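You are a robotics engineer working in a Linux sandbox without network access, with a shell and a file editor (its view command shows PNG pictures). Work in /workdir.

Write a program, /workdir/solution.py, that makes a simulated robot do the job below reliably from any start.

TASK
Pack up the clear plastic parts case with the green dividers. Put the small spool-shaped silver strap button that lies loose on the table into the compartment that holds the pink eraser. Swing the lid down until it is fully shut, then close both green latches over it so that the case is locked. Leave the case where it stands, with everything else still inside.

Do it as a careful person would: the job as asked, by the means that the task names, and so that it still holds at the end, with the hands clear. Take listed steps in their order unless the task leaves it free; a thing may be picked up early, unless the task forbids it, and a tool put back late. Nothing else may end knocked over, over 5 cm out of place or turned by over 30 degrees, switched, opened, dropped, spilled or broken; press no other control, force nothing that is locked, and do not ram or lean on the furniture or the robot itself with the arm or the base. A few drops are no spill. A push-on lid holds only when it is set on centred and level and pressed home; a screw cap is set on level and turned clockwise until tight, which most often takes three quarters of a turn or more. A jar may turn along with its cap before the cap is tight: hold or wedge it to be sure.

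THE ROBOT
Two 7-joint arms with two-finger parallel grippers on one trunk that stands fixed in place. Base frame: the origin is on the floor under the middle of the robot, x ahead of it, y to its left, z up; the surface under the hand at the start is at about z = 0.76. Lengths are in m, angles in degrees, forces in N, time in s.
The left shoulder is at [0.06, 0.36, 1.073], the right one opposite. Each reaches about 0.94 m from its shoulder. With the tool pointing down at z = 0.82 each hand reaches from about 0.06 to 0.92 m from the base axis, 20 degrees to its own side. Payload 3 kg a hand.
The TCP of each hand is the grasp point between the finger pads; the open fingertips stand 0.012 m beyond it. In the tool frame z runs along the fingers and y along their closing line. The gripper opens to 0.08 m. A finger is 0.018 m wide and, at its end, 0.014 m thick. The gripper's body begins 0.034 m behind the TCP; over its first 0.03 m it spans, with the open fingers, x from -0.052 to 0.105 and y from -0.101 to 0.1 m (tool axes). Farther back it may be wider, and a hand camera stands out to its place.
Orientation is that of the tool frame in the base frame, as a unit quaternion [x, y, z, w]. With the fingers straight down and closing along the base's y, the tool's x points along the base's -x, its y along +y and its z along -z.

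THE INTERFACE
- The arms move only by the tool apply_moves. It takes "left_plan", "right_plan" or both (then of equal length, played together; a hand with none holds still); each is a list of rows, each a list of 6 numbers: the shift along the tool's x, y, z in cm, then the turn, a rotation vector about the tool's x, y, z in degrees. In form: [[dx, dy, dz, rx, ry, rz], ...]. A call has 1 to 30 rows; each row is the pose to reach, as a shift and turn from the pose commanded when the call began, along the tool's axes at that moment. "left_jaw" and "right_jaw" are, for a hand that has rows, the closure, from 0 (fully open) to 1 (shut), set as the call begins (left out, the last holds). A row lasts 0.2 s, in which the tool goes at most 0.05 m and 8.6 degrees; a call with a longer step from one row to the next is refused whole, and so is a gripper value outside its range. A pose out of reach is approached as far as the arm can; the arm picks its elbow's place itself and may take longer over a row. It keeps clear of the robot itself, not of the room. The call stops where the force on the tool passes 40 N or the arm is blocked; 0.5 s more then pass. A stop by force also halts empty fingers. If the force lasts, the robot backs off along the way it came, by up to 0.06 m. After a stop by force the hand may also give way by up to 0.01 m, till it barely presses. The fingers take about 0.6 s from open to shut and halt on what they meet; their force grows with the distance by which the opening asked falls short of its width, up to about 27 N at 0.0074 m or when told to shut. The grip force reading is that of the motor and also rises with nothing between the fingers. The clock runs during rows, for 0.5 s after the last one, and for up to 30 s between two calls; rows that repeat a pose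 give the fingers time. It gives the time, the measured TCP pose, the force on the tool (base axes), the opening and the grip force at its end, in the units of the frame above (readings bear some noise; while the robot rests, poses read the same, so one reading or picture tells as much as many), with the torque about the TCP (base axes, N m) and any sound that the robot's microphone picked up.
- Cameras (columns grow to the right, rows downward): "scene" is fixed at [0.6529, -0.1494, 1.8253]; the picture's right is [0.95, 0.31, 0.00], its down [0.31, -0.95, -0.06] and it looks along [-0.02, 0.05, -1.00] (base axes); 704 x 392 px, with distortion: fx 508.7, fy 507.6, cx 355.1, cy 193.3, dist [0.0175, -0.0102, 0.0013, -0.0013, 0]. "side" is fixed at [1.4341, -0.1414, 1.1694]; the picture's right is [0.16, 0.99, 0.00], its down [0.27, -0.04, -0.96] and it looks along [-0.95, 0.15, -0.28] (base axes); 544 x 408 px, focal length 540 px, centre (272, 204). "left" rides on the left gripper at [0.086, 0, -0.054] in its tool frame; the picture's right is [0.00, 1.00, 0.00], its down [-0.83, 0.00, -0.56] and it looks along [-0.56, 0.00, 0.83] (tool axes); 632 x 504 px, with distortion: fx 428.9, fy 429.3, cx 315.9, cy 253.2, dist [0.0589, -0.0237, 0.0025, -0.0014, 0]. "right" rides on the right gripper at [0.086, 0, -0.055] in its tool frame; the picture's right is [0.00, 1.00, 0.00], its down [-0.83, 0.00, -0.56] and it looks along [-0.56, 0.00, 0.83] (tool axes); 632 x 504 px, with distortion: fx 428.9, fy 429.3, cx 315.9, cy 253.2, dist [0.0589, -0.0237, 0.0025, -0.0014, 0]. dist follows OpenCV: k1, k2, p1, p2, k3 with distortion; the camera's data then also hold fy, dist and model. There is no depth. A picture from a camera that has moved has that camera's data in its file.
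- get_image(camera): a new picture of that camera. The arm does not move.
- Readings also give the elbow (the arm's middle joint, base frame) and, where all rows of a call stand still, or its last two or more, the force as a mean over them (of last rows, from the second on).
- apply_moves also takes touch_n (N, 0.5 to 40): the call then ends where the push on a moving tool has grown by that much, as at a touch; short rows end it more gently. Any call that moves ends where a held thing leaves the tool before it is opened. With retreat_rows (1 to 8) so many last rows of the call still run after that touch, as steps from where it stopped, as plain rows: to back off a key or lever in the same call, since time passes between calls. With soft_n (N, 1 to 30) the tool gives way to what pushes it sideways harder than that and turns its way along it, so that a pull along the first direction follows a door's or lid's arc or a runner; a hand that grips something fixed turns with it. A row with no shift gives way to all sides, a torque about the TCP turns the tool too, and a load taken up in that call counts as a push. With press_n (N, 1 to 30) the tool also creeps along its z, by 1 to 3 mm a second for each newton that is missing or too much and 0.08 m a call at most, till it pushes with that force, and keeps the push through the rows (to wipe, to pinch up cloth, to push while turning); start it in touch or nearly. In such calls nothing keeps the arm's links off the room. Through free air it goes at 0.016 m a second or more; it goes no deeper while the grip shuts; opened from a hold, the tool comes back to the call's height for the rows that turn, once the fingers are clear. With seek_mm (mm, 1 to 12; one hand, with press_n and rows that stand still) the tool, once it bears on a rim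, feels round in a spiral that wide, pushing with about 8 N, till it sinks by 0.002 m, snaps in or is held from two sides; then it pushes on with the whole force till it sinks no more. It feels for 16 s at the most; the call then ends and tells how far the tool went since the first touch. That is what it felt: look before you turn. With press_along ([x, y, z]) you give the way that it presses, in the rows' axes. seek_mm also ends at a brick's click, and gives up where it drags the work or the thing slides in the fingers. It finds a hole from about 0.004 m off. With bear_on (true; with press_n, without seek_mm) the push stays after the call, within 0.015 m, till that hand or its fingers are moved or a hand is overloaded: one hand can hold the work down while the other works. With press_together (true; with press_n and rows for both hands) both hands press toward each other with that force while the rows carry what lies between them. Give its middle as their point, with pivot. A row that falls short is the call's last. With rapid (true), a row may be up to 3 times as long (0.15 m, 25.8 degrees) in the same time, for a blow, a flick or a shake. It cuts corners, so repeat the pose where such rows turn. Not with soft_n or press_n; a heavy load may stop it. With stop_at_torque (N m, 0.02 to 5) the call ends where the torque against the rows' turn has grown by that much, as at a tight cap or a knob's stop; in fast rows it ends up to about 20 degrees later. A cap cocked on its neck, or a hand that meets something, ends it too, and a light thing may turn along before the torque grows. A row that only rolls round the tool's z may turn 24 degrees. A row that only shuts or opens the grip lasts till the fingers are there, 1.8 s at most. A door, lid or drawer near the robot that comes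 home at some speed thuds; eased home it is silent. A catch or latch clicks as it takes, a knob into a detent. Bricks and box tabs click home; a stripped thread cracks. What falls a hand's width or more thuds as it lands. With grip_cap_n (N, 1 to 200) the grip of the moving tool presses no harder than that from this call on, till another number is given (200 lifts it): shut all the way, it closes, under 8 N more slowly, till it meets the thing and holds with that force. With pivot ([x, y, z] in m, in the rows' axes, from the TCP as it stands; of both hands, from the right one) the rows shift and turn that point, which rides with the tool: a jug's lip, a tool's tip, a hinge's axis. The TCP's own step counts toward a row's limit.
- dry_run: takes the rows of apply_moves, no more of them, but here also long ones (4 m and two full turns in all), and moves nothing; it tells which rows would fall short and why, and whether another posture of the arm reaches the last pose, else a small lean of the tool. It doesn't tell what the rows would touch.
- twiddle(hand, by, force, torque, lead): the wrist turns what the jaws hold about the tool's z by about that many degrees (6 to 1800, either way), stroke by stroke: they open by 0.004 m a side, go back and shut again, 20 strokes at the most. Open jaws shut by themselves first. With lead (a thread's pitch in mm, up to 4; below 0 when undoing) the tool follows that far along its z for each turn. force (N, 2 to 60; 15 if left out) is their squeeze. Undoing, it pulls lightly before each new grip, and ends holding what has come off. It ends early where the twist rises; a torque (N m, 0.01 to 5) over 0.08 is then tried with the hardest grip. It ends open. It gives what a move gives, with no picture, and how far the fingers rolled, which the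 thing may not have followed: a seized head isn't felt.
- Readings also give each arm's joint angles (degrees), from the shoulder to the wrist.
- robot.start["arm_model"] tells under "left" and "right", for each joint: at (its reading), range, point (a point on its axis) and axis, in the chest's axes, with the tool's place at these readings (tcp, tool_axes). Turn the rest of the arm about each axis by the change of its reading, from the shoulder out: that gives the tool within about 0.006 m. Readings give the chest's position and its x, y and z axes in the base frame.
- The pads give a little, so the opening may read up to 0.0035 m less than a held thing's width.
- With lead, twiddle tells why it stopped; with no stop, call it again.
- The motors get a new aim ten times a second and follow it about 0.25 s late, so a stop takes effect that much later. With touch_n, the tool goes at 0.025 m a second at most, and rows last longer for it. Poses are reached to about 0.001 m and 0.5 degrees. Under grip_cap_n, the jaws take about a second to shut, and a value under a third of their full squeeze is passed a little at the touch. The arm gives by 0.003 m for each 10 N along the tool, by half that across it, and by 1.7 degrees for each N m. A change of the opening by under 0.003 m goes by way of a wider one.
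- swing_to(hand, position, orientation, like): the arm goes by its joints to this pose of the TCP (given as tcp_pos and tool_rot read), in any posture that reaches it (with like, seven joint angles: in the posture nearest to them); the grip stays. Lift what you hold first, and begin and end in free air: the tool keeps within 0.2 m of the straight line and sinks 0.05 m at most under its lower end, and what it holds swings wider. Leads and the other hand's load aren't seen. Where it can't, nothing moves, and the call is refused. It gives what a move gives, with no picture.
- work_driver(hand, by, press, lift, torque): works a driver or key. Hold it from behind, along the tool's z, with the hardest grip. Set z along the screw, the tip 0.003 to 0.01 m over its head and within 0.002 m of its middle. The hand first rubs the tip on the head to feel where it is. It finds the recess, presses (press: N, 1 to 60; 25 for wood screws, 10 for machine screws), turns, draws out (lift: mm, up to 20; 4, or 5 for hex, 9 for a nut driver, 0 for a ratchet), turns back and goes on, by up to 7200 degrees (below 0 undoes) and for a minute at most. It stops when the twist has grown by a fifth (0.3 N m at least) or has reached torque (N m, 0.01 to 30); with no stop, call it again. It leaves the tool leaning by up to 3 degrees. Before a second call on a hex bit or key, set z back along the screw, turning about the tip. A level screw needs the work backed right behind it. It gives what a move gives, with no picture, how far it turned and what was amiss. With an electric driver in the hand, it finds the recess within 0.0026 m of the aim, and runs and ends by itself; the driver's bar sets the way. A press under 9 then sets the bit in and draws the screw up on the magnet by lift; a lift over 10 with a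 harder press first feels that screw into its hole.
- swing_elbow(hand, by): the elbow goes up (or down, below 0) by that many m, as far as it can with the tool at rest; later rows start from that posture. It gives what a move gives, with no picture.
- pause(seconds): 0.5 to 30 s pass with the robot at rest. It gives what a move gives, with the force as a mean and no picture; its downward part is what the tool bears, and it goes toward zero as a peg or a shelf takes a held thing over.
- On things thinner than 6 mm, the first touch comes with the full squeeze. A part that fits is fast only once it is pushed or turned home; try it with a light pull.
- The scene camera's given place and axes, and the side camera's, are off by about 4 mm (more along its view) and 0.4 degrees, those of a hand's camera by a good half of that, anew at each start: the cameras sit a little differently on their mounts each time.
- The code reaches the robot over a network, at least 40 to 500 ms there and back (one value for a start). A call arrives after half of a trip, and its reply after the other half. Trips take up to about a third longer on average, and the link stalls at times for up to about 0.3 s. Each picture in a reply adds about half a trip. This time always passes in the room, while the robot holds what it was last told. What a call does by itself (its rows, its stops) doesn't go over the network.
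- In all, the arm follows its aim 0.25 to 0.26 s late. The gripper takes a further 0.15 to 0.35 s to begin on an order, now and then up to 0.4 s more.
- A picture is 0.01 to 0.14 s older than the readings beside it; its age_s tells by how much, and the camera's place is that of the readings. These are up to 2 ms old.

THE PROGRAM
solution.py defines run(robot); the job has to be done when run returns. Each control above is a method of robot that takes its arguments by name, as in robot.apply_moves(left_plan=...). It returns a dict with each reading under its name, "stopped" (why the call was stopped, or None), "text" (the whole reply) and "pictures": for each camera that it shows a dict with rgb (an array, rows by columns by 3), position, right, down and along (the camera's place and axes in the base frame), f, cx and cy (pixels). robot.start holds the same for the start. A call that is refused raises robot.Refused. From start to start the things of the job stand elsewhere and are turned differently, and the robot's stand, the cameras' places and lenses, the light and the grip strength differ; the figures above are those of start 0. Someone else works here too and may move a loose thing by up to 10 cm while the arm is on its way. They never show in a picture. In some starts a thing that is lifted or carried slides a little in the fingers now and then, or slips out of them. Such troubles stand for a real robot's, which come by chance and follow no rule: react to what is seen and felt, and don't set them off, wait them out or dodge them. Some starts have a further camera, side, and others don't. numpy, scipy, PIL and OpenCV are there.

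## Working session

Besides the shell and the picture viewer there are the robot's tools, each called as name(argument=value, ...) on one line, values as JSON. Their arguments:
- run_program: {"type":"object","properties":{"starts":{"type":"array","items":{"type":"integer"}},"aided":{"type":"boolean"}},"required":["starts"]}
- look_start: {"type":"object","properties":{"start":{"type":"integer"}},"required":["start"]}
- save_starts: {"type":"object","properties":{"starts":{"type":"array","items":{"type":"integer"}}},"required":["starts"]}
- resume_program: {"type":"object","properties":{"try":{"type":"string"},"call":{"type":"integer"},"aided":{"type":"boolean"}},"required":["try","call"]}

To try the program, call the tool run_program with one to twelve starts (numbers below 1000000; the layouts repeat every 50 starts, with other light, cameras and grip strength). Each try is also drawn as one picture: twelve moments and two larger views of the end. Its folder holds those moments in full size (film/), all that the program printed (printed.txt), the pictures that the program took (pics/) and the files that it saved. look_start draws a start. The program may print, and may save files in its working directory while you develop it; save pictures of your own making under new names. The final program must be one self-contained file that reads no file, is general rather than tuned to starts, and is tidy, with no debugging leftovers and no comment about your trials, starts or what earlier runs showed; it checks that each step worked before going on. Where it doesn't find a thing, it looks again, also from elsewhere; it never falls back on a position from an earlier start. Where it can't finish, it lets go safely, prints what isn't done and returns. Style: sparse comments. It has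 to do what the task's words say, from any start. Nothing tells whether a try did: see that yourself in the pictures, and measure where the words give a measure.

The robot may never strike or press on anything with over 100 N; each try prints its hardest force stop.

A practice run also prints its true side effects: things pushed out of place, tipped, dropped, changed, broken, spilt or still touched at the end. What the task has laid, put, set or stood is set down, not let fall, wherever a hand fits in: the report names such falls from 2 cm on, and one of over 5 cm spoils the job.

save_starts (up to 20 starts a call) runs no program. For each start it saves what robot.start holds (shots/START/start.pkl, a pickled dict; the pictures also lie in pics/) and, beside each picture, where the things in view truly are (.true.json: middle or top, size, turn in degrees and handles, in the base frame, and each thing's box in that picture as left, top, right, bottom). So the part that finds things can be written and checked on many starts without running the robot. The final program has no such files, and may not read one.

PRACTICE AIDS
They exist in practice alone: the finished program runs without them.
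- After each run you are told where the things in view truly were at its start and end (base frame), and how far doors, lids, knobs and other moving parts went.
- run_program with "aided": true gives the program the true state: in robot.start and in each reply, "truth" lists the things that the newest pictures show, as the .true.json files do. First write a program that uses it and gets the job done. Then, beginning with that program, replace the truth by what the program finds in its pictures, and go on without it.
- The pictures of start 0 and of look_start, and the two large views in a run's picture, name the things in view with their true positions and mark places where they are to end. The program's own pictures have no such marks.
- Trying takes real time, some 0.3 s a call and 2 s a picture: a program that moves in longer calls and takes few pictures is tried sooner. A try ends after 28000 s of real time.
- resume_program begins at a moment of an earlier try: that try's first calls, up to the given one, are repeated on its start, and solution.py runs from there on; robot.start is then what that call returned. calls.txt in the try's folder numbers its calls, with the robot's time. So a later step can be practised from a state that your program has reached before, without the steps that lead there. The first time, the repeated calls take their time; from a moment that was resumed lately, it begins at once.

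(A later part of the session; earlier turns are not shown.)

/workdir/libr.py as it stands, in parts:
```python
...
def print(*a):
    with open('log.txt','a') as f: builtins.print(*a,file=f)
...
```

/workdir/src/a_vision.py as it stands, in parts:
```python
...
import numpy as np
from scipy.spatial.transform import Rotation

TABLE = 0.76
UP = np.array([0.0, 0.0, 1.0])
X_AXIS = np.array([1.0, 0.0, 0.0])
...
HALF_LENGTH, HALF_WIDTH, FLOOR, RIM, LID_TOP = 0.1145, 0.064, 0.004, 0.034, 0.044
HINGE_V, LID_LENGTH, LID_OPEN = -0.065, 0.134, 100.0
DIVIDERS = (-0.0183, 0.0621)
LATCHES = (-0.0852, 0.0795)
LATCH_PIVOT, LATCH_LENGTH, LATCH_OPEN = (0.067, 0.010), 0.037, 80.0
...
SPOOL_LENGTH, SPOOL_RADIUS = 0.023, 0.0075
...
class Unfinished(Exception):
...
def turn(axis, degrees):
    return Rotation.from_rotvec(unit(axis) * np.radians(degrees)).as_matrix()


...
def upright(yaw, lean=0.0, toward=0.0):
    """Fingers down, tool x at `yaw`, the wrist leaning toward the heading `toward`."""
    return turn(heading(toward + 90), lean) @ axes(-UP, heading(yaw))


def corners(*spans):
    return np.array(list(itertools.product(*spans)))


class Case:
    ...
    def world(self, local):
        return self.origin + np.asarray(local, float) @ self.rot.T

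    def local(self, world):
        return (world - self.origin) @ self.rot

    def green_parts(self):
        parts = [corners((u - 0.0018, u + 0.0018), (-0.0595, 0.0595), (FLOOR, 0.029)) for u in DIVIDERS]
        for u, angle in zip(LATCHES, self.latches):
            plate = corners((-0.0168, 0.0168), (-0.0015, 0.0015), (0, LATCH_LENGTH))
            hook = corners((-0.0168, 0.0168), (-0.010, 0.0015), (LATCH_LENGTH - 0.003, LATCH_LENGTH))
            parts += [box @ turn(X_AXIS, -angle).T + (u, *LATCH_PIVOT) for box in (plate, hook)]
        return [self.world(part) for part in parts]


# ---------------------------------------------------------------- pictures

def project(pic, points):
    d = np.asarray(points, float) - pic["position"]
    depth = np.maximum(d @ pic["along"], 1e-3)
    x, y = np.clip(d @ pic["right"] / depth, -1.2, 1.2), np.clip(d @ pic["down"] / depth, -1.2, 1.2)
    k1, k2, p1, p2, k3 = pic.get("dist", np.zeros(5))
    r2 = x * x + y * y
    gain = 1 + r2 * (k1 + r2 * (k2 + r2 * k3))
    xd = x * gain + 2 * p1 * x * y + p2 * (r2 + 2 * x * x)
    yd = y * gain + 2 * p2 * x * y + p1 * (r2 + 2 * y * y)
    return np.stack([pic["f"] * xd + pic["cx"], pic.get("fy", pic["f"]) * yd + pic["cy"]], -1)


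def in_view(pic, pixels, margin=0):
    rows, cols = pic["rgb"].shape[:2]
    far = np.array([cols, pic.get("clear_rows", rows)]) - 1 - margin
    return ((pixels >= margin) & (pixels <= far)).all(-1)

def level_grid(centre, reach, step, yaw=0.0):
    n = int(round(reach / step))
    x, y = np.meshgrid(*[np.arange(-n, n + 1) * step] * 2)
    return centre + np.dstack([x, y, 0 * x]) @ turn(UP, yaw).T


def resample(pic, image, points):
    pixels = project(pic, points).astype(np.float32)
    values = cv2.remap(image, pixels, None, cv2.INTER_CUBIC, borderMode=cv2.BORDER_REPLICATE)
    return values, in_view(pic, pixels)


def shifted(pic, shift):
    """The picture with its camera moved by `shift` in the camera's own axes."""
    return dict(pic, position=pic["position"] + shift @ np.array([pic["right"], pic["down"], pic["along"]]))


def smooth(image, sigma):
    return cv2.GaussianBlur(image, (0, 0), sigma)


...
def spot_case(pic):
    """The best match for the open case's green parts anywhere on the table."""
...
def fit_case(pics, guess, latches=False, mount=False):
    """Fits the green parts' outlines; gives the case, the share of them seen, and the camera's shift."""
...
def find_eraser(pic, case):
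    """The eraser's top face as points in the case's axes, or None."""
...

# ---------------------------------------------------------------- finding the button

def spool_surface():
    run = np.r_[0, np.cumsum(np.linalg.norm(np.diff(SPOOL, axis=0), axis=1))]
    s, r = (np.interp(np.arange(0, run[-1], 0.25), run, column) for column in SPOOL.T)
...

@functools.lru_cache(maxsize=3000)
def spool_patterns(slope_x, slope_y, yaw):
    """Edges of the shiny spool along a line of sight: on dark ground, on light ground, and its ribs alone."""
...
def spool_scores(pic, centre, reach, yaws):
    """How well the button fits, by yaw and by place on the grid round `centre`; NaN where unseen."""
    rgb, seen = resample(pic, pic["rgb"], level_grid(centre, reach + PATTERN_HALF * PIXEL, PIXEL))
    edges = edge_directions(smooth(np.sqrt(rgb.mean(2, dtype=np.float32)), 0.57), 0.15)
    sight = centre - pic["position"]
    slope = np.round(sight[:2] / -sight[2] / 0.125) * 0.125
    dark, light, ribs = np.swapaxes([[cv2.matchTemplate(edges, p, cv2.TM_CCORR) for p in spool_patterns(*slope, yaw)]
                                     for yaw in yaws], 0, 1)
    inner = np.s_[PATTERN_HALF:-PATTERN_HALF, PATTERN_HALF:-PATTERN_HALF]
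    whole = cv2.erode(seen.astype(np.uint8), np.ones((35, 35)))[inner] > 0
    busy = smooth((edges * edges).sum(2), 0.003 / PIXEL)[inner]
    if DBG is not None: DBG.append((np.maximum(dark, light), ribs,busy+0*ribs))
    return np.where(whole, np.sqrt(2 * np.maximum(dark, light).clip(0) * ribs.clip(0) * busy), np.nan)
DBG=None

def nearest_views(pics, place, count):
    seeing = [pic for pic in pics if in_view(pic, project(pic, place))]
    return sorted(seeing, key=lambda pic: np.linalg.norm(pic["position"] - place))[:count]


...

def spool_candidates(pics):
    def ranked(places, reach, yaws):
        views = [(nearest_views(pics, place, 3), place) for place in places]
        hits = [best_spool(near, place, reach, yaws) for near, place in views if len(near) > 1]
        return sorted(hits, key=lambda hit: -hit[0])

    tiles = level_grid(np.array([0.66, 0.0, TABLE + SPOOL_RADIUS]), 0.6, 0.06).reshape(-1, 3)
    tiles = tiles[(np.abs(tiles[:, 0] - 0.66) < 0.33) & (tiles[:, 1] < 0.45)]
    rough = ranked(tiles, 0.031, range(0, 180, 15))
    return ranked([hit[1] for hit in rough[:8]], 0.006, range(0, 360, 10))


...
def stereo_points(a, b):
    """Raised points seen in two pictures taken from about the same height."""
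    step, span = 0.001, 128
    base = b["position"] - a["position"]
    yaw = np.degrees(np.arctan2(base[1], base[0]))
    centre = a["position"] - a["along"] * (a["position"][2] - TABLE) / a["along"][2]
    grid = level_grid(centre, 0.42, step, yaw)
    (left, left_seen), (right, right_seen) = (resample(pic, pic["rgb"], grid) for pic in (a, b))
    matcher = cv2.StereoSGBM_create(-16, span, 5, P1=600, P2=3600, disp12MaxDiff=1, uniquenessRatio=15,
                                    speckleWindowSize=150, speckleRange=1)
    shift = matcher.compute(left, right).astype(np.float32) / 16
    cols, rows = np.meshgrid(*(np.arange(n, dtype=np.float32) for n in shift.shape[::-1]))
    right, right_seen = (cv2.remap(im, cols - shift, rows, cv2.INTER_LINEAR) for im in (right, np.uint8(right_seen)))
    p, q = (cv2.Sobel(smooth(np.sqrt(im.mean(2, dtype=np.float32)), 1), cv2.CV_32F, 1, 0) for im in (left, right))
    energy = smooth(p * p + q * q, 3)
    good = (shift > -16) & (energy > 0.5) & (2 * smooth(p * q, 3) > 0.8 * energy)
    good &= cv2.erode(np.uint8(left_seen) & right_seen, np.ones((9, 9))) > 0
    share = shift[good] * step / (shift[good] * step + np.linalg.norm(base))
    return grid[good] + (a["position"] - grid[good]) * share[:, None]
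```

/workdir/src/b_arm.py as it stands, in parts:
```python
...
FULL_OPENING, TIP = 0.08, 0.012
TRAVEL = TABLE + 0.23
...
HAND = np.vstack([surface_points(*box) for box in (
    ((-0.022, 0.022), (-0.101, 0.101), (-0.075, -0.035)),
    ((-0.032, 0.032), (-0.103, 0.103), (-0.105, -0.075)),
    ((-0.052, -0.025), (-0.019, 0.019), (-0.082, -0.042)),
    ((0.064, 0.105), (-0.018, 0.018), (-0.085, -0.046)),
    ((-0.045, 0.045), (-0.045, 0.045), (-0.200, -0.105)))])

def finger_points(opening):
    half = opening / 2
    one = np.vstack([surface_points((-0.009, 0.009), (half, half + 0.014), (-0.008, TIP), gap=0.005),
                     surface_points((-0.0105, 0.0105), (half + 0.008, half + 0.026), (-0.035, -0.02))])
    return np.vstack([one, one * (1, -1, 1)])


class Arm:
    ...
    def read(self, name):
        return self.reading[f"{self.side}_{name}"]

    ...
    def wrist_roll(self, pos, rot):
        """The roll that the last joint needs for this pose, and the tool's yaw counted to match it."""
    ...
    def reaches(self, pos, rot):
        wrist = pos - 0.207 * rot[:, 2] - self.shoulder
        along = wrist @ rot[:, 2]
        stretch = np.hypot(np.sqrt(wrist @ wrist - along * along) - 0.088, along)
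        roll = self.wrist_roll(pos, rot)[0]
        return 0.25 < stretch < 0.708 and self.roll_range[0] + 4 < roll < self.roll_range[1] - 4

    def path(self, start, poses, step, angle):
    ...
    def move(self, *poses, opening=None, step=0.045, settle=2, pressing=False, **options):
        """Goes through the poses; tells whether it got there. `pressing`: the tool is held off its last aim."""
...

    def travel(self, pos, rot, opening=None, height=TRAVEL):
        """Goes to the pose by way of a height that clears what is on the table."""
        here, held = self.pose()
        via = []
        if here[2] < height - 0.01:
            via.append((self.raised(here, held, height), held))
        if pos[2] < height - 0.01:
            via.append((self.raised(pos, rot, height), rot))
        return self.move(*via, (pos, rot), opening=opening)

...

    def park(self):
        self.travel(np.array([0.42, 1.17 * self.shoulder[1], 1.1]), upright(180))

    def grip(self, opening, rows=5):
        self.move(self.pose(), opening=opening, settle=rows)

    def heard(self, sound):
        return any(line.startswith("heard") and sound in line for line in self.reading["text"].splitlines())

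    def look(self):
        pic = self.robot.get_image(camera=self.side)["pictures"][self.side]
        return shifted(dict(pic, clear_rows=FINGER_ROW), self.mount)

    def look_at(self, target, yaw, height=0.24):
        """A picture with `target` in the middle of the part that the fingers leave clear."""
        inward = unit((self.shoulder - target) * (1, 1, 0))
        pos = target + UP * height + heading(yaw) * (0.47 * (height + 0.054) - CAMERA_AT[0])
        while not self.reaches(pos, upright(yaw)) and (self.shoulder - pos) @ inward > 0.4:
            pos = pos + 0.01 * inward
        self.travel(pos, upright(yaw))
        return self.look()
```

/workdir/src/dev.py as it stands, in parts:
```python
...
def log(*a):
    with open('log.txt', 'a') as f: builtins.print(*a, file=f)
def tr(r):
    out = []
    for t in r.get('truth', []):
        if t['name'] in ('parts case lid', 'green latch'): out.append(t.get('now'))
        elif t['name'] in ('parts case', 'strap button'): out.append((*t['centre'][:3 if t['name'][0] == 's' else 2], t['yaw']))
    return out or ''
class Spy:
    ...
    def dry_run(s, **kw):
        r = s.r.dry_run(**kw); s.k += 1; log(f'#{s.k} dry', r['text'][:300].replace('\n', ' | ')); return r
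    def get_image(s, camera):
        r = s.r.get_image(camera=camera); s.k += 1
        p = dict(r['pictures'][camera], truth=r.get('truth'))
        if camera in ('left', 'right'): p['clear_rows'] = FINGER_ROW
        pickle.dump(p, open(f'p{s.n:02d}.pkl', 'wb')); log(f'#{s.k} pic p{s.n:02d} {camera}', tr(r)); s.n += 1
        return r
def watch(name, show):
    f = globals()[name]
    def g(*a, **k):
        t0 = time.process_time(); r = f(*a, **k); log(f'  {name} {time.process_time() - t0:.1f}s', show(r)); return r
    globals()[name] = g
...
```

```bash
cd /workdir && python - <<'E'
s=open('src/a_vision.py').read()
s=s.replace("    if DBG is not None: DBG.append((np.maximum(dark, light), ribs,busy+0*ribs))\n","").replace("DBG=None\n","\n")
s=s.replace("from scipy.spatial","from scipy.ndimage import distance_transform_edt\nfrom scipy.spatial")
s+='''

class Room:
    """Distances to what stands round `centre`; each seen point counts as a post down to the table."""
    STEP, REACH, HEIGHT = 0.003, 0.24, 0.24

    def __init__(self, points, centre):
        self.corner = np.array([centre[0] - self.REACH, centre[1] - self.REACH, TABLE])
        size = int(2 * self.REACH / self.STEP)
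        cells = ((points - self.corner) / self.STEP).round().astype(int)
        itself = (np.linalg.norm((points - centre)[:, :2], axis=1) < 0.03) & (points[:, 2] < TABLE + 0.025)
        keep = (cells[:, :2] >= 0).all(1) & (cells[:, :2] < size).all(1) & (points[:, 2] > TABLE + 0.009) & ~itself
        top = np.full((size, size), -1)
        np.maximum.at(top, tuple(cells[keep, :2].T), cells[keep, 2])
        top[0, 0] = 0
        free = np.arange(int(self.HEIGHT / self.STEP)) > top[..., None]
        self.distance = distance_transform_edt(free) * self.STEP

    def clearance(self, points):
        cells = ((points - self.corner) / self.STEP).round().astype(int)
        return self.distance[tuple(np.clip(cells, 0, np.array(self.distance.shape) - 1).T)].min()
'''
open('src/a_vision.py','w').write(s)
E
cat > src/c_plan.py <<'E'


# ---------------------------------------------------------------- choosing grips

def grip_pose(place, rot, opening):
    """The tool pose that has `place` between the pads, with the fingertips just off the table."""
    lowest = (finger_points(opening) @ rot[2]).min()
    rise = TABLE + 0.002 - lowest - place[2]
    return place + rot[:, 2] * rise / rot[2, 2], rot


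def plan_grasp(arm, room, place, yaw):
    """The roomiest and squarest grip that the arm reaches, as (clearance, rot, opening, width), or None."""
    best = (np.inf, None)
    for quarter, skew in itertools.product(range(4), (0, -10, 10, -20, 20)):
        width = SPOOL_LENGTH if quarter % 2 else 2 * SPOOL_RADIUS
        slant = (SPOOL_LENGTH + 2 * SPOOL_RADIUS - width) * np.sin(np.radians(abs(skew)))
        for pitch, roll in itertools.product(range(-30, 31, 6), range(-21, 22, 3)):
            cost = abs(skew) * 0.4 + abs(pitch) * 0.15 + abs(roll) * 0.8 + (0 if quarter % 2 else 1)
            if cost >= best[0]:
                continue
            opening = width + slant + (0.018 if abs(roll) < 7 else 0.012)
            rot = upright(yaw + 90 * quarter + skew) @ turn(Y_AXIS, pitch) @ turn(X_AXIS, roll)
            pos = grip_pose(place, rot, opening)[0]
            if not all(arm.reaches(pos - back * rot[:, 2], rot) for back in (0, APPROACH)):
                continue
            body, fingers = HAND @ rot.T + pos, finger_points(opening) @ rot.T + pos
            gap = min(room.clearance(fingers) + 0.008, body[:, 2].min() - TABLE,
                      *(room.clearance(body - back * rot[:, 2]) for back in (0, 0.04, 0.08)))
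            cost += 600 * max(0.02 - gap, 0) + 2500 * max(0.01 - gap, 0)
            if gap > 0.004 and cost < best[0]:
                best = cost, (gap, rot, opening, width, quarter, skew, pitch, roll)
    return best[1]
E
sed -i 's/^X_AXIS = .*/X_AXIS, Y_AXIS, UP = np.eye(3)/; /^UP = /d' src/a_vision.py; sed -i 's/^TRAVEL = .*/TRAVEL, APPROACH = TABLE + 0.23, 0.11/' src/b_arm.py
cat > t12.py <<'E'
import os; os.system('cat src/a_vision.py src/b_arm.py src/c_plan.py > m.py')
from m import *
import pickle,json,glob,time,types
pics=[pickle.load(open(f'runs/012_start48/p{i:02d}.pkl','rb')) for i in range(2,11)]
P=np.vstack([stereo_points(a,b) for a,b in zip(pics,pics[1:])]); np.save('cloud.npy',P[P[:,2]>0.768]-[0.66,-0.216,0])
P=np.load('cloud.npy')
arm=Arm(types.SimpleNamespace(start=pickle.load(open('shots/0/start.pkl','rb'))),'left')
for s in range(50):
    T=sum([json.load(open(f))['things'] for f in glob.glob(f'shots/{s}/pics/*.true.json')],[]); g=lambda n:[t for t in T if t['name']==n][0]
    c=np.array(g('parts case')['centre'])*[1,1,0]; b=g('strap button'); B=np.r_[b['centre'][:2],0.7675]; t0=time.time()
    r=plan_grasp(arm,Room(P+c,B),B,b['yaw'])
    print(s,B[:2],r and (round(r[0]*1000),*r[4:],round(arm.wrist_roll(B,r[1])[0])),f'{time.time()-t0:.1f}s',end=' |\n'[s%2+1])
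E
python t12.py
```

```text
0 [0.853 0.21 ] (12, 3, -10, -6, 12, 113) 1.1s|1 [0.84  0.221] (15, 0, 0, -6, 3, 103) 0.2s
2 [0.668 0.231] (28, 1, 0, 0, 0, 110) 0.6s|3 [0.742 0.15 ] (17, 1, 0, 18, 0, -45) 0.2s
4 [0.823 0.217] (19, 2, 0, -12, 0, 46) 0.3s|5 [0.501 0.213] (19, 2, 0, -18, 0, -203) 0.2s
6 [0.496 0.225] (22, 3, 0, 18, 0, -41) 0.5s|7 [0.686 0.224] (48, 2, 0, 0, 0, 91) 0.2s
8 [0.633 0.162] (49, 1, 0, 0, 0, 94) 0.2s|9 [0.531 0.222] (45, 2, 0, 0, 0, 103) 0.2s
10 [0.514 0.18 ] (20, 2, 0, 12, 0, -37) 0.3s|11 [0.56 0.21] (26, 1, 0, 0, 0, -43) 0.2s
12 [0.568 0.278] (18, 1, 0, 30, 3, -78) 0.8s|13 [0.44  0.191] (23, 3, 0, 0, 0, 107) 0.6s
14 [0.699 0.223] (21, 3, 0, 30, 0, -127) 0.3s|15 [0.801 0.17 ] (17, 3, -20, -12, 0, 111) 0.7s
16 [0.528 0.262] (16, 3, 0, 30, 0, -83) 0.7s|17 [0.71  0.215] (24, 0, 0, -18, 0, 52) 0.2s
18 [0.811 0.156] (19, 3, 0, -6, 0, 107) 0.8s|19 [0.531 0.244] (24, 1, 0, 24, 0, -41) 0.7s
20 [0.526 0.254] (20, 0, 0, 24, 0, -82) 0.2s|21 [0.725 0.227] (24, 1, 0, 0, 0, 74) 0.5s
22 [0.677 0.219] (41, 3, 0, 0, 0, 105) 0.3s|23 [0.767 0.172] (20, 1, 0, 0, 0, 85) 0.6s
24 [0.728 0.212] (20, 1, 0, 6, 3, -146) 0.2s|25 [0.723 0.225] (25, 3, 0, 24, 0, -55) 0.3s
26 [0.809 0.154] (20, 0, 0, 0, 0, 90) 0.1s|27 [0.552 0.173] (28, 3, 0, 0, 0, 88) 0.1s
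28 [0.56  0.206] (32, 1, 0, 0, 0, -183) 0.1s|29 [0.764 0.233] (24, 1, 0, -6, 0, 101) 0.4s
30 [0.525 0.277] (19, 1, 10, 30, 0, -71) 0.9s|31 [0.561 0.219] (21, 2, 0, 30, 0, -70) 0.3s
32 [0.754 0.175] (24, 0, 0, 0, 0, 79) 0.1s|33 [0.508 0.276] (19, 2, 20, 30, 3, -75) 1.3s
34 [0.741 0.167] (49, 0, 0, 0, 0, 98) 0.1s|35 [0.599 0.209] (25, 3, 0, 0, 0, -30) 0.1s
36 [0.837 0.212] (19, 3, 10, -18, 0, 61) 0.8s|37 [0.794 0.227] (21, 1, -10, -18, 0, 106) 0.6s
38 [0.812 0.151] (24, 0, 0, -6, 0, 65) 0.1s|39 [0.762 0.16 ] (19, 3, 0, 30, 0, -145) 0.2s
40 [0.516 0.223] (27, 0, 0, -18, 0, -204) 0.2s|41 [0.5   0.224] (23, 2, 0, 18, 0, -41) 0.3s
42 [0.826 0.172] (11, 3, -10, -24, 9, 106) 1.4s|43 [0.713 0.218] (27, 3, 0, -6, 0, 66) 0.2s
44 [0.78  0.153] (19, 1, 0, 30, 0, -143) 0.2s|45 [0.805 0.23 ] (16, 3, 0, -24, 0, 106) 1.3s
46 [0.773 0.183] (19, 1, -10, -12, 0, 105) 0.5s|47 [0.573 0.25 ] (22, 2, 0, 30, 0, -89) 0.3s
48 [0.889 0.204] (20, 3, 0, -18, 18, 89) 1.0s|49 [0.613 0.174] (48, 1, 0, 0, 0, 97) 0.3s
```

```bash
cd /workdir && python - <<'E'
s=open('src/a_vision.py').read()
s=s.replace('''        return [self.world(part) for part in parts]
''','''        return [self.world(part) for part in parts]

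    def bay(self, u):
        """The span along the case of the compartment at `u`."""
        walls = (-HALF_LENGTH, *DIVIDERS, HALF_LENGTH)
        i = np.searchsorted(DIVIDERS, u)
        return walls[i], walls[i + 1]

    def covers(self, world, span=(-HALF_LENGTH, HALF_LENGTH), margin=0.0):
        u, v, _ = self.local(world).T
        return (u > span[0] - margin) & (u < span[1] + margin) & (np.abs(v) < HALF_WIDTH + margin)

    def open_shape(self):
        """Points along the tops of the walls, dividers and latches, and on the open lid."""
        us, vs = np.linspace(-HALF_LENGTH, HALF_LENGTH, 90), np.linspace(-HALF_WIDTH, HALF_WIDTH, 50)
        lid = corners(us, np.linspace(0, LID_LENGTH, 50), [0, 0.01]) @ turn(X_AXIS, LID_OPEN).T + (0, HINGE_V, RIM)
        return self.world(np.vstack([
            corners(us, (0.003 - HALF_WIDTH, HALF_WIDTH - 0.003), [RIM]),
            corners((0.003 - HALF_LENGTH, *DIVIDERS, HALF_LENGTH - 0.003), vs, [RIM]), lid,
            *(corners(u + np.linspace(-0.017, 0.017, 12), np.linspace(0.067, 0.104, 12), [0.028]) for u in LATCHES)]))
''')
s=s.replace('''

# ---------------------------------------------------------------- finding the button
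''','''

def find_contents(pic, case, span):
    """Points on whatever lies on the floor of a compartment."""
    grid = level_grid(case.origin + UP * (FLOOR + 0.005), HALF_LENGTH, 0.002, case.yaw)
    rgb, seen = resample(pic, smooth(pic["rgb"].astype(np.float32), 1.5), grid)
    inside = seen & case.covers(grid.reshape(-1, 3), span, -0.014).reshape(seen.shape)
    tint = rgb[..., 0] / (rgb.sum(2) + 30)
    return grid[inside & (np.abs(tint - np.median(tint[inside])) > 0.025)] + UP * 0.006


# ---------------------------------------------------------------- finding the button
''')
s=s.replace('''def spool_candidates(pics):
    def ranked(places, reach, yaws):
        views = [(nearest_views(pics, place, 3), place) for place in places]
''','''def spool_candidates(pics, case):
    def ranked(places, reach, yaws):
        places = [np.r_[place[:2], TABLE + SPOOL_RADIUS + FLOOR * case.covers(place)] for place in places]
        views = [(nearest_views(pics, place, 3), place) for place in places]
''')
s=s.replace("tiles = tiles[(np.abs(tiles[:, 0] - 0.66) < 0.33) & (tiles[:, 1] < 0.45)]","tiles = tiles[np.abs(tiles[:, 0] - 0.66) < 0.33]")
i=s.index('class Room')
s=s[:i]+'''class Room:
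    """Distances to what stands round `centre`; each point counts as a post down to the table."""
    STEP, REACH, HEIGHT = 0.003, 0.24, 0.24

    def __init__(self, points, centre):
        self.corner = np.array([centre[0] - self.REACH, centre[1] - self.REACH, TABLE])
        size = int(2 * self.REACH / self.STEP)
        cells = ((points - self.corner) / self.STEP).round().astype(int)
        cells = cells[(cells[:, :2] >= 0).all(1) & (cells[:, :2] < size).all(1)]
        top = np.full((size, size), -1)
        np.maximum.at(top, tuple(cells[:, :2].T), cells[:, 2])
        top[0, 0] = 0
        free = np.arange(int(self.HEIGHT / self.STEP)) > top[..., None]
        self.distance = distance_transform_edt(free) * self.STEP

    def clearance(self, points):
        cells = ((points - self.corner) / self.STEP).round().astype(int)
        return self.distance[tuple(np.clip(cells, 0, np.array(self.distance.shape) - 1).T)].min()
'''
s=s.replace('''    return grid[good] + (a["position"] - grid[good]) * share[:, None]
''','''    points = grid[good] + (a["position"] - grid[good]) * share[:, None]
    return points[points[:, 2] > TABLE + 0.009]
''')
open('src/a_vision.py','w').write(s)

s=open('src/b_arm.py').read()
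s=s.replace("def finger_points","@functools.lru_cache\ndef finger_points")
i=s.index('    def travel'); j=s.index('    def park')
s=s[:i]+'''    def route(self, pos, rot, height):
        """The way to a pose by a height that clears what is on the table."""
        here, held = self.pose()
        via = [(np.r_[p[:2], height], r) for p, r in ((here, held), (pos, rot)) if p[2] < height - 0.01]
        return [*via, (pos, rot)]

    def travel(self, pos, rot, opening=None, height=TRAVEL):
        return self.move(*self.route(pos, rot, height), opening=opening)

    def could(self, *poses):
        rows = self.path(self.pose(), poses, 0.2, 30)
        return not self.robot.dry_run(**self.plan(self.pose(), rows))[f"{self.side} hand would fall short"]

'''+s[j:]
s=s.replace('''        self.travel(pos, upright(yaw))
''','''        self.travel(pos, upright(yaw), height=min(TRAVEL, pos[2]))
''')
open('src/b_arm.py','w').write(s)
E
cat > src/c_plan.py <<'E'


# ---------------------------------------------------------------- choosing poses

def hand_gap(room, pos, rot, opening):
    """The hand's least distance to the room on its way in along the fingers."""
    body, fingers = HAND @ rot.T + pos, finger_points(opening) @ rot.T + pos
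    steps = np.linspace(0, APPROACH, 5)[:, None] * rot[:, 2]
    return min(body[:, 2].min() - TABLE, *(room.clearance(body - step) for step in steps),
               *(room.clearance(fingers - step / 2) + 0.003 for step in steps))


def gap_cost(gap):
    return 600 * max(0.02 - gap, 0) + 2500 * max(0.01 - gap, 0)


def over(place, rot, opening):
    """Where the tool has `place` between its pads, with the fingertips just off the ground under it."""
    rise = 0.002 - SPOOL_RADIUS - (finger_points(opening) @ rot[2]).min()
    return place + rot[:, 2] * rise / rot[2, 2]


def cheapest(arm, room, choices):
    """Of (cost, place, rot, opening) choices, the cheapest ones that are in reach and clear, best first."""
    found = []
    for cost, place, rot, opening in sorted(choices, key=lambda choice: choice[0]):
        if found and cost > min(f[0] for f in found) + 8:
            break
        pos = over(place, rot, opening)
        if arm.reaches(pos, rot) and arm.reaches(pos - APPROACH * rot[:, 2], rot):
            gap = hand_gap(room, pos, rot, opening)
            if gap > 0.004:
                found.append((cost + gap_cost(gap), pos, rot, opening))
    return [f[1:] for f in sorted(found, key=lambda f: f[0])]


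def grasp_choices(place, yaw):
    """Grips on the button's ends or sides; square and upright ones cost least."""
    for quarter, skew in itertools.product(range(4), (0, -10, 10, -20, 20)):
        width = SPOOL_LENGTH if quarter % 2 else 2 * SPOOL_RADIUS
        slant = (SPOOL_LENGTH + 2 * SPOOL_RADIUS - width) * np.sin(np.radians(abs(skew)))
        for pitch, roll in itertools.product(range(-30, 31, 6), range(-21, 22, 3)):
            rot = upright(yaw + 90 * quarter + skew) @ turn(Y_AXIS, pitch) @ turn(X_AXIS, roll)
            cost = 0.4 * abs(skew) + 0.15 * abs(pitch) + 0.8 * abs(roll) + (1 - quarter % 2)
            yield cost, place, rot, round(width + slant + (0.016 if abs(roll) < 7 else 0.010), 3)


def release_choices(case, span, opening):
    """Ways to set the button down on a compartment's floor; upright ones near its middle cost least."""
    for yaw, pitch, roll in itertools.product(range(0, 360, 15), range(-25, 26, 5), range(-20, 21, 5)):
        rot = upright(case.yaw + yaw) @ turn(Y_AXIS, pitch) @ turn(X_AXIS, roll)
        for du, v in itertools.product((-0.008, 0, 0.008), (-0.008, 0, 0.008)):
            place = case.world((np.mean(span) + du, v, FLOOR + SPOOL_RADIUS))
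            yield 0.2 * abs(pitch) + 0.4 * abs(roll) + 150 * np.hypot(du, v), place, rot, opening


def lid_pose(case, angle):
    """The shut fingers behind the lid when it stands at `angle`."""
    touch = turn(X_AXIS, angle) @ (0, 0.108, 0.009) + (0, HINGE_V, RIM)
    return case.world(touch + (0, -0.014, TIP)), upright(case.yaw + 180)


def latch_pose(case, index, angle, lid_top, press=0.0, spare=0.0):
    """One fingertip rests on the lid and holds the case; the other pad lies under the latch's outer corner."""
    inboard = -np.sign(LATCHES[index])
    anchor = np.array([LATCHES[index] + 0.006 * inboard, 0.036, lid_top])
    _, dv, dw = turn(X_AXIS, -angle) @ (0, 0.0015, LATCH_LENGTH) + (0, *LATCH_PIVOT) - anchor
    overlap, span = np.interp(angle, (0, 45, 60), (0.009, 0.007, 0.0035)), np.hypot(dv, dw)
    tilt = np.degrees(np.arctan2(-dw, dv) + np.arcsin(overlap / span))
    opening = np.sqrt(span ** 2 - overlap ** 2) + spare
    lean = case.rot @ turn(X_AXIS, -tilt)
    pos = case.world(anchor) + lean @ (0, opening / 2, TIP) - UP * press
    return (pos, lean @ upright(0 if inboard > 0 else 180)), opening
E
cat > src/d_job.py <<'E'


# ---------------------------------------------------------------- the job

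SEEN_FAR, SEEN_NEAR = 0.35, 0.33
CARRY = TABLE + 0.17


class Job:
    def __init__(self, robot):
        self.robot = robot
        self.left, self.right = Arm(robot, "left"), Arm(robot, "right")
        self.case = self.span = self.contents = self.lid_top = None
        self.standing = np.empty((0, 3))
        self.busy = None
        self.todo = ["put the strap button in with the eraser", "shut the lid", "close both latches"]

    def use(self, arm):
        """Only one arm is out over the table at a time."""
        if self.busy not in (None, arm):
            self.busy.park()
        self.busy = arm
        return arm

    def overviews(self):
        yield self.robot.start["pictures"]["scene"]
        self.right.park()
        yield self.robot.get_image(camera="scene")["pictures"]["scene"]
        for y, x in itertools.product((-0.25, -0.05, -0.45), (0.65, 0.5, 0.8)):
            yield self.right.look_at(np.array([x, y, TABLE]), 180, 0.3)

    def rough_case(self):
        for pic in self.overviews():
            case, share, _ = fit_case([pic], spot_case(pic))
            if share > 0.6:
                return case
        raise Unfinished("the case is not in sight")

    def case_view(self, arm, yaw, side=0.035, height=0.24):
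        return arm.look_at(self.case.world((0, side, 0.02)), self.case.yaw + yaw, height)

    def find_case(self):
        """Views from opposite sides give the case's place and how the right camera sits on its hand."""
        self.left.park()
        arm = self.use(self.right)
        self.case = self.rough_case()
        pics = [self.case_view(arm, yaw, side) for yaw, side in ((180, 0.08), (180, 0.02), (0, 0.02), (0, 0.08))]
        self.case, share, arm.mount = fit_case(pics, self.case, mount=True)
        pics = [shifted(pic, arm.mount) for pic in pics]
        erasers = [(e, pic) for pic in pics for e in [find_eraser(pic, self.case)] if e is not None]
        if share < 0.6 or not erasers:
            raise Unfinished("the case with the eraser is not in sight")
        self.span = self.case.bay(erasers[0][0][:, 0].mean())
        self.contents = np.vstack([self.case.world(erasers[0][0]), find_contents(erasers[0][1], self.case, self.span)])
        self.note_standing(pics[:2])
        self.note_standing(pics[2:])

    def align_left_camera(self):
        pic = self.case_view(self.use(self.left), 180)
        seen, share, mount = fit_case([pic], self.case, mount=True)
        mount += np.array([pic["right"], pic["down"], pic["along"]]) @ (self.case.origin - seen.origin)
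        if share > 0.6 and np.linalg.norm(mount) < 0.01:
            self.left.mount = mount

    def measure_case(self, arm, yaws, latches=False, height=0.24):
        for yaw in yaws:
            case, share, _ = fit_case([self.case_view(arm, yaw, height=height)], self.case, latches)
            if share > 0.55:
                self.case = case
                return
        raise Unfinished("the case can't be made out")

    def note_standing(self, pics):
        """Keeps what stands outside the case; stereo misreads clear plastic, so its own shape is used."""
        points = np.vstack([stereo_points(a, b) for a, b in zip(pics, pics[1:])])
        u, v, _ = self.case.local(points).T
        own = (np.abs(u) < HALF_LENGTH + 0.015) & (v > -0.12) & (v < 0.11)
        self.standing = np.vstack([self.standing, points[~own]])

    def room(self, place):
        itself = (np.linalg.norm((self.standing - place)[:, :2], axis=1) < 0.03) & (self.standing[:, 2] < TABLE + 0.025)
        return Room(np.vstack([self.standing[~itself], self.case.open_shape(), self.contents]), place)

    def sweep(self, y, xs):
        arm = self.use(self.left if y > -0.1 else self.right)
        pics = []
        for i, x in enumerate(xs):
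            pos = np.array([x, y + (0.03 if i % 2 else -0.03), TABLE + 0.27])
            while pos[0] > 0.5 and not arm.reaches(pos, upright(180)):
                pos[0] -= 0.01
            arm.travel(pos, upright(180), opening=FULL_OPENING)
            pics.append(arm.look())
        self.note_standing(pics)
        return pics

    def sightings(self, hint):
        """Likely places of the button: first round `hint`, then strip by strip over the table."""
        strips = [(y, np.linspace(0.36, 0.83, 9)) for y in (0.23, 0.0, -0.25)]
        if hint is not None:
            strips.insert(0, (hint[1], np.clip(hint[0] - 0.2, 0.33, 0.61) + np.arange(5) * 0.055))
        for y, xs in strips:
            tried = []
            for score, place, yaw in spool_candidates(self.sweep(y, xs), self.case):
                if score > SEEN_FAR and all(np.linalg.norm(place - old) > 0.02 for old in tried):
                    tried.append(place)
                    yield place, yaw

    def first_possible(self, arm, plans, height):
        """The first plan that the arm can carry out from where it is."""
        for pos, rot, opening in plans[:3] + plans[3::max(1, len(plans) // 12)]:
            if arm.could(*arm.route(pos - APPROACH * rot[:, 2], rot, height), (pos, rot)):
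                return pos, rot, opening
        return None

    def pick(self, place, yaw):
        """Picks the button up, checking on the way in that it still lies there; gives the arm that has it."""
        room = self.room(place)
        for arm in (self.left, self.right):
            plans = cheapest(arm, room, grasp_choices(place, yaw))
            plan = plans and self.first_possible(self.use(arm), plans, TRAVEL)
            if plan:
                break
        else:
            return None
        pos, rot, opening = plan
        back = -rot[:, 2]
        arm.travel(pos + APPROACH * back, rot, opening=opening)
        for standoff in (0.045, 0.012):
            score, place, seen = best_spool([arm.look()], place, 0.008, range(0, 360, 10))
            if score < SEEN_NEAR or abs((seen - yaw + 90) % 180 - 90) > 25:
                arm.move((pos + APPROACH * back, rot))
                return None
            pos = over(place, rot, opening)
            arm.move((pos + standoff * back, rot), step=0.025)
        if not arm.move((pos, rot), step=0.004, touch_n=4):
            arm.move((arm.pose()[0] + 0.001 * UP, rot))
        arm.grip(0)
        if self.holds(arm):
            arm.move((pos + 0.02 * UP, rot), (pos + APPROACH * back, rot), step=0.02)
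        if self.holds(arm):
            return arm
        arm.grip(opening)
        arm.move((pos + APPROACH * back, rot))
        return None

    @staticmethod
    def holds(arm):
        return 0.008 < arm.read("opening") < 0.03

    def set_down(self, arm):
        """Carries the button to the eraser's compartment and lets go of it on the floor there."""
        opening = round(max(arm.read("opening"), 0.015) + 0.008, 3)
        plans = cheapest(arm, self.room(self.case.origin), release_choices(self.case, self.span, opening))
        plan = self.first_possible(arm, plans, CARRY)
        if not plan:
            raise Unfinished("the compartment is out of reach")
        pos, rot, _ = plan
        back = -rot[:, 2]
        for poses in (arm.route(pos + APPROACH * back, rot, CARRY), [(pos + 0.05 * back, rot), (pos + 0.012 * back, rot)]):
            arm.move(*poses)
            if not self.holds(arm):
                return
        arm.move((pos - 0.006 * back, rot), step=0.003, touch_n=3)
        arm.grip(opening)
        arm.move((pos + 0.05 * back, rot), (pos + APPROACH * back, rot), step=0.02)

    def button_is_in(self, arm):
        middle = self.case.world((np.mean(self.span), 0, FLOOR + SPOOL_RADIUS))
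        for yaw in (90, 180):
            pic = arm.look_at(middle, self.case.yaw + yaw, 0.19)
            score, place, _ = best_spool([pic], middle, 0.06, range(0, 360, 10))
            if score > SEEN_FAR and self.case.covers(place, self.span):
                return True
        return False

    def pack_button(self):
        hint = None
        for _ in range(7):
            hint, yaw = next(self.sightings(hint), (None, None))
            if hint is None:
                raise Unfinished("the strap button is not in sight")
            if self.case.covers(hint, self.span):
                return
            arm = self.pick(hint, yaw)
            if arm:
                self.set_down(arm)
                hint = arm.pose()[0]
                if self.case.covers(hint, margin=0.03) and self.button_is_in(arm):
                    return
        raise Unfinished("the strap button could not be moved")

    def shut_lid(self):
        arm = self.use(self.right)
        self.measure_case(arm, (180, 0))
        pos, rot = lid_pose(self.case, LID_OPEN + 12)
        arm.travel(pos + 0.05 * UP, rot, opening=0)
        arm.move((pos, rot), step=0.02)
        arm.move(*(lid_pose(self.case, angle) for angle in np.arange(LID_OPEN + 6, 9, -6)))
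        for _ in range(2):
            arm.move((lid_pose(self.case, 0)[0] - 0.006 * UP, rot), step=0.002, touch_n=6)
            pos = arm.pose()[0]
            self.lid_top = pos[2] - TIP - TABLE
            arm.move((pos + 0.015 * UP, rot))
            if abs(self.lid_top - LID_TOP) < 0.003:
                return
        raise Unfinished("the lid does not go fully down")

    def close_latch(self, index):
        arm, start = self.right, self.case.latches[index]

        def pose(angle, **options):
            return latch_pose(self.case, index, angle, self.lid_top, **options)

        (pos, rot), opening = pose(start, spare=0.004)
        arm.travel(pos + 0.05 * UP, rot, opening=opening, height=CARRY)
        arm.move((pos + 0.006 * UP, rot), step=0.02)
        arm.move(pose(start, press=0.007, spare=0.004)[0], step=0.003)
        for angle in np.arange(start - 6, -9, -9):
            target, opening = pose(angle, press=0.007)
            if not arm.move(target, opening=opening, settle=1, pressing=True) or arm.heard("click"):
                break
        (pos, rot), opening = pose(angle, press=0.007, spare=0.005)
        arm.move((pos, rot), opening=opening, settle=1, pressing=True)
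        arm.move((pos + 0.012 * UP, rot), (pos + 0.07 * UP, rot), step=0.02, pressing=True)

    def close_latches(self):
        for _ in range(7):
            self.measure_case(self.right, (180, 0), latches=True)
            loose = [i for i in (1, 0) if self.case.latches[i] > 7]
            if not loose:
                return
            self.close_latch(loose[0])
        raise Unfinished("a latch stays open")

    def carry_out(self):
        self.find_case()
        self.align_left_camera()
        for step in (self.pack_button, self.shut_lid, self.close_latches):
            step()
            self.todo.pop(0)

    def withdraw(self):
        if self.busy:
            self.busy.park()


def run(robot):
    job = Job(robot)
    try:
        job.carry_out()
    except (Unfinished, robot.Refused) as reason:
        print(f"Stopped: {reason}. Not done: {', '.join(job.todo)}.")
    job.withdraw()
E
cat > src/dev2.py <<'E'
watch('spool_candidates', lambda r: [(round(a, 2), b[:2], y) for a, b, y in r[:4]])
watch('cheapest', lambda r: (len(r), r and (r[0][0], r[0][1][:, 2], r[0][1][:, 0], r[0][2])))
_bs = best_spool
def best_spool(pics, *a):
    r = _bs(pics, *a)
    if len(pics) == 1: log('  near', round(r[0], 2), r[1], r[2])
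    return r
_run = run
def run(robot):
    log('truth', tr(robot.start)); _run(Spy(robot))
E
cat > mk.sh <<'E'
cd /workdir; cat src/a_vision.py src/b_arm.py src/c_plan.py src/d_job.py > m.py
if [ "$1" = final ]; then cp m.py solution.py; else cat m.py src/dev.py src/dev2.py $1 > solution.py; fi
python -c "import solution"
E
sh mk.sh; grep -h -B1 -A3 "fall short" runs/00[4-6]*/printed.txt | head -12 | cut -c1-300
```

```text
go left t=28.1 p=[ 0.6424 -0.0956  0.9427] err=4.3mm 0.3deg F=[0.5, -0.2, 0.1] open=0.0799 q=[13.2, 36.9, 27.2, 95.6, -5.8, 33.6, -53.7] stop=None
{'stopped': None, 'text': 'left hand would fall short: row 2 (row 2: the arm would meet the other arm; short by 0.12 m and 0.0 degrees; no clear posture reaches the last pose from here)', 'left hand would fall short': 'row 2 (row 2: the arm would meet the other arm; short by 0.12 m and 0.0 degrees; 
```

run_program(starts=[22], aided=true)

```text
start 22: the program crashed; ended at 70 s after 31 calls; force stops 0; side effects: none; picture: runs/013_start22/film.png
truly, at the start (base frame, m): strap button middle [0.677, 0.219, 0.768], turned 2.0 degrees; parts case middle [0.66, -0.216, 0.777], turned 176.0 degrees; parts case lid middle [0.655, -0.299, 0.857], turned to 100.0 degrees (shut 0.0, open 115.0); green latch middle [0.744, -0.131, 0.776], turned to 80.0 degrees (shut 0.0, open 80.0); green latch middle [0.581, -0.121, 0.776], turned to 80.0 degrees (shut 0.0, open 80.0); low e string tuning key middle [0.538, -0.432, 0.828], turned to 0.0 degrees (shut 0.0, open 360.0); a string tuning key middle [0.501, -0.429, 0.82], turned to 0.0 degrees (shut 0.0, open 360.0); high e string tuning key middle [0.545, -0.321, 0.828], turned to -0.0 degrees (shut 0.0, open 360.0); b string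 tuning key middle [0.508, -0.319, 0.82], turned to -0.0 degrees (shut 0.0, open 360.0); clip-on tuner middle [0.432, -0.365, 0.825], turned 176.0 degrees; neck rest middle [0.636, -0.383, 0.808], turned 176.0 degrees; g string tuning key middle [0.471, -0.316, 0.811], turned to -0.0 degrees (shut 0.0, open 360.0); spray cap middle [0.526, -0.051, 0.876], turned 180.0 degrees; spray button middle [0.526, -0.051, 0.877], slid to -0.0 (shut 0.0, open 0.004); bone nut middle [0.59, -0.242, 0.767], turned -172.0 degrees; bone saddle middle [0.681, -0.245, 0.765], turned 178.0 degrees
truly, at the end (base frame, m): strap button middle [0.677, 0.219, 0.768], turned 2.0 degrees; parts case middle [0.66, -0.216, 0.777], turned 176.0 degrees; parts case lid middle [0.655, -0.299, 0.857], turned to 100.0 degrees (shut 0.0, open 115.0); green latch middle [0.744, -0.131, 0.776], turned to 80.0 degrees (shut 0.0, open 80.0); green latch middle [0.581, -0.121, 0.776], turned to 80.0 degrees (shut 0.0, open 80.0); tuner power key middle [0.429, -0.349, 0.843], slid to -0.0 (shut 0.0, open 0.002); clip-on tuner middle [0.432, -0.365, 0.825], turned 176.0 degrees; bent guitar side middle [0.84, 0.389, 0.82], turned -176.0 degrees; pebble middle [0.756, 0.095, 0.766], turned -172.0 degrees; a string tuning key middle [0.501, -0.429, 0.82], turned to 0.0 degrees (shut 0.0, open 360.0); d string tuning key middle [0.464, -0.427, 0.811], turned to 0.0 degrees (shut 0.0, open 360.0); low e string tuning key middle [0.538, -0.432, 0.828], turned to 0.0 degrees (shut 0.0, open 360.0); b string tuning key middle [0.508, -0.319, 0.82], turned to -0.0 degrees (shut 0.0, open 360.0); g string tuning key middle [0.471, -0.316, 0.811], turned to -0.0 degrees (shut 0.0, open 360.0); back bracing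 plan middle [0.754, 0.051, 0.76], its own corners [[1.024, 0.244, 0.76], [0.478, 0.235, 0.76], [0.484, -0.142, 0.761], [1.03, -0.133, 0.76]], 100% lying open; high e string tuning key middle [0.545, -0.321, 0.828], turned to -0.0 degrees (shut 0.0, open 360.0)
truly, parts that move: parts case lid turns from 0 (shut) to 115 (open) degrees: 100 at the start, 100 to 100 on the way, 100 at the end; green latch turns from 0 (shut) to 80 (open) degrees: 80 at the start, 80 to 80 on the way, 80 at the end; green latch turns from 0 (shut) to 80 (open) degrees: 80 at the start, 80 to 80 on the way, 80 at the end; low e string tuning key turns from 0 (shut) to 360 (open) degrees: 0 at the start, 0 to 0 on the way, 0 at the end; a string tuning key turns from 0 (shut) to 360 (open) degrees: 0 at the start, 0 to 0 on the way, 0 at the end; high e string tuning key turns from 0 (shut) to 360 (open) degrees: -0 at the start, -0 to -0 on the way, -0 at the end; b string tuning key turns from 0 (shut) to 360 (open) degrees: -0 at the start, -0 to -0 on the way, -0 at the end; g string tuning key turns from 0 (shut) to 360 (open) degrees: -0 at the start, -0 to -0 on the way, -0 at the end
Traceback (most recent call last):
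  File "solution.py", line 879, in run
    log('truth', tr(robot.start)); _run(Spy(robot))
                                   ~~~~^^^^^^^^^^^^
  File "solution.py", line 831, in run
    job.carry_out()
    ~~~~~~~~~~~~~^^
  File "solution.py", line 820, in carry_out
    step()
    ~~~~^^
  File "solution.py", line 765, in pack_button
    arm = self.pick(hint, yaw)
  File "solution.py", line 701, in pick
    plan = plans and self.first_possible(self.use(arm), plans, TRAVEL)
                     ~~~~~~~~~~~~~~~~~~~^^^^^^^^^^^^^^^^^^^^^^^^^^^^^^
  File "solution.py", line 692, in first_possible
    if arm.could(*arm.route(pos - APPROACH * rot[:, 2], rot, height), (pos, rot)):
       ~~~~~~~~~^^^^^^^^^^^^^^^^^^^^^^^^^^^^^^^^^^^^^^^^^^^^^^^^^^^^^^^^^^^^^^^^^
  File "solution.py", line 486, in could
    return not self.robot.dry_run(**self.plan(self.pose(), rows))[f"{self.side} hand would fall short"]
               ~~~~~~~~~~~~~~~~~~~~~~~~~~~~~~~~~~~~~~~~~~~~~~~~~~^^^^^^^^^^^^^^^^^^^^^^^^^^^^^^^^^^^^^^
KeyError: 'left hand would fall short'
```

```bash
cd /workdir && cut -c1-250 runs/013_start22/log.txt | grep -v " pic " | sed 's/np.float64//g'
```

```text
truth [(0.677, 0.219, 0.768, 2.0), (0.66, -0.216, 176.0), 100.0, 80.0, 80.0]
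#1 l t=2.6 n=10 p=[0.4163, 0.4227, 1.0982] z=[0. 0.] q7=-2.0 F=[-0.4, 0.5, -0.2] op=0.0799 g=0.0 [(0.677, 0.219, 0.768, 2.0), (0.66, -0.216, 176.0), 100.0, 80.0, 80.0]
  fit_case 0.2s (array([ 0.6646, -0.2135]), (-3.54), array([80., 80.]), 0.87, array([0., 0., 0.]))
#2 r t=5.4 n=9 p=[0.6176, -0.1313, 1.021] z=[ 0. -0.] q7=28.3 F=[0.1, -0.6, -0.1] op=0.0797 g=0.1 [(0.677, 0.219, 0.768, 2.0), (0.66, -0.216, 176.0), 100.0, 80.0, 80.0]
#4 r t=7.1 n=4 p=[0.6163, -0.1898, 1.0168] z=[-0.01  0.  ] q7=22.0 F=[-0.2, 0.1, 0.4] op=0.0797 g=0.1 [(0.677, 0.219, 0.768, 2.0), (0.66, -0.216, 176.0), 100.0, 80.0, 80.0]
#6 r t=13.2 n=26 p=[0.715, -0.1967, 1.0214] z=[0.01 0.  ] q7=-153.3 F=[0.1, -0.2, 0.6] op=0.0797 g=0.0 [(0.677, 0.219, 0.768, 2.0), (0.66, -0.216, 176.0), 100.0, 80.0, 80.0]
#8 r t=14.9 n=4 p=[0.7211, -0.1386, 1.0195] z=[-0.   -0.01] q7=-148.4 F=[-0.1, -0.5, -0.3] op=0.0797 g=0.0 [(0.677, 0.219, 0.768, 2.0), (0.66, -0.216, 176.0), 100.0, 80.0, 80.0]
  fit_case 1.1s (array([ 0.6607, -0.2163]), (-3.57), array([80., 80.]), 0.94, array([-1.2,  0.4,  1.3]))
#10 r t=22.7 n=26 p=[0.4193, -0.4201, 1.0977] z=[0.   0.01] q7=-19.2 F=[-0.3, 0.0, 0.2] op=0.0797 g=0.0 [(0.677, 0.219, 0.768, 2.0), (0.66, -0.216, 176.0), 100.0, 80.0, 80.0]
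#11 l t=26.8 n=17 p=[0.6142, -0.1785, 1.0205] z=[-0.  0.] q7=43.8 F=[-0.2, -0.6, 0.6] op=0.0799 g=0.0 [(0.677, 0.219, 0.768, 2.0), (0.66, -0.216, 176.0), 100.0, 80.0, 80.0]
  fit_case 0.2s (array([ 0.6588, -0.2161]), (-3.5), array([80., 80.]), 0.95, array([-0.9, -1.5, -1.3]))
#13 l t=30.5 n=13 p=[0.3606, 0.2016, 1.0282] z=[ 0.01 -0.  ] q7=26.3 F=[0.4, 0.3, -0.4] op=0.0799 g=0.0 [(0.677, 0.219, 0.768, 2.0), (0.66, -0.216, 176.0), 100.0, 80.0, 80.0]
#15 l t=32.2 n=4 p=[0.4179, 0.2561, 1.0312] z=[-0.  0.] q7=17.8 F=[-0.2, 0.7, -0.4] op=0.0799 g=0.1 [(0.677, 0.219, 0.768, 2.0), (0.66, -0.216, 176.0), 100.0, 80.0, 80.0]
#17 l t=33.9 n=4 p=[0.4788, 0.2026, 1.0275] z=[ 0. -0.] q7=21.1 F=[1.4, 0.9, 0.7] op=0.0799 g=0.0 [(0.677, 0.219, 0.768, 2.0), (0.66, -0.216, 176.0), 100.0, 80.0, 80.0]
#19 l t=35.5 n=4 p=[0.5382, 0.2569, 1.035] z=[0.   0.01] q7=13.0 F=[-0.4, 0.0, 0.0] op=0.0799 g=0.0 [(0.677, 0.219, 0.768, 2.0), (0.66, -0.216, 176.0), 100.0, 80.0, 80.0]
#21 l t=37.2 n=4 p=[0.5931, 0.2016, 1.0272] z=[-0. -0.] q7=16.3 F=[0.1, 0.5, 0.0] op=0.0799 g=0.1 [(0.677, 0.219, 0.768, 2.0), (0.66, -0.216, 176.0), 100.0, 80.0, 80.0]
#23 l t=38.9 n=4 p=[0.6552, 0.2612, 1.0313] z=[-0. -0.] q7=7.9 F=[0.2, -0.3, -0.6] op=0.0799 g=0.0 [(0.677, 0.219, 0.768, 2.0), (0.66, -0.216, 176.0), 100.0, 80.0, 80.0]
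#25 l t=40.6 n=4 p=[0.7136, 0.2012, 1.0284] z=[0.   0.01] q7=12.9 F=[0.4, -0.3, 0.9] op=0.0799 g=0.1 [(0.677, 0.219, 0.768, 2.0), (0.66, -0.216, 176.0), 100.0, 80.0, 80.0]
#27 l t=42.2 n=4 p=[0.7703, 0.2603, 1.0316] z=[ 0.   -0.01] q7=5.6 F=[0.0, -0.2, -0.6] op=0.0799 g=0.0 [(0.677, 0.219, 0.768, 2.0), (0.66, -0.216, 176.0), 100.0, 80.0, 80.0]
#29 l t=44.0 n=4 p=[0.8206, 0.1969, 1.0286] z=[-0.01  0.  ] q7=11.0 F=[0.8, -0.1, -0.3] op=0.0799 g=0.1 [(0.677, 0.219, 0.768, 2.0), (0.66, -0.216, 176.0), 100.0, 80.0, 80.0]
  spool_candidates 21.4s [(0.48, array([0.6775, 0.2183]), 0.0), (0.26, array([0.7688, 0.0922]), 120.0), (0.26, array([0.9488, 0.1004]), 100.0), (0.26, array([0.9306, 0.2645]), 140.0)]
  cheapest 0.8s (373, (array([0.6775, 0.2183, 0.774 ]), array([ 0.,  0., -1.]), array([-0., -1.,  0.]), (0.039)))
#31 dry every row is in reach
```

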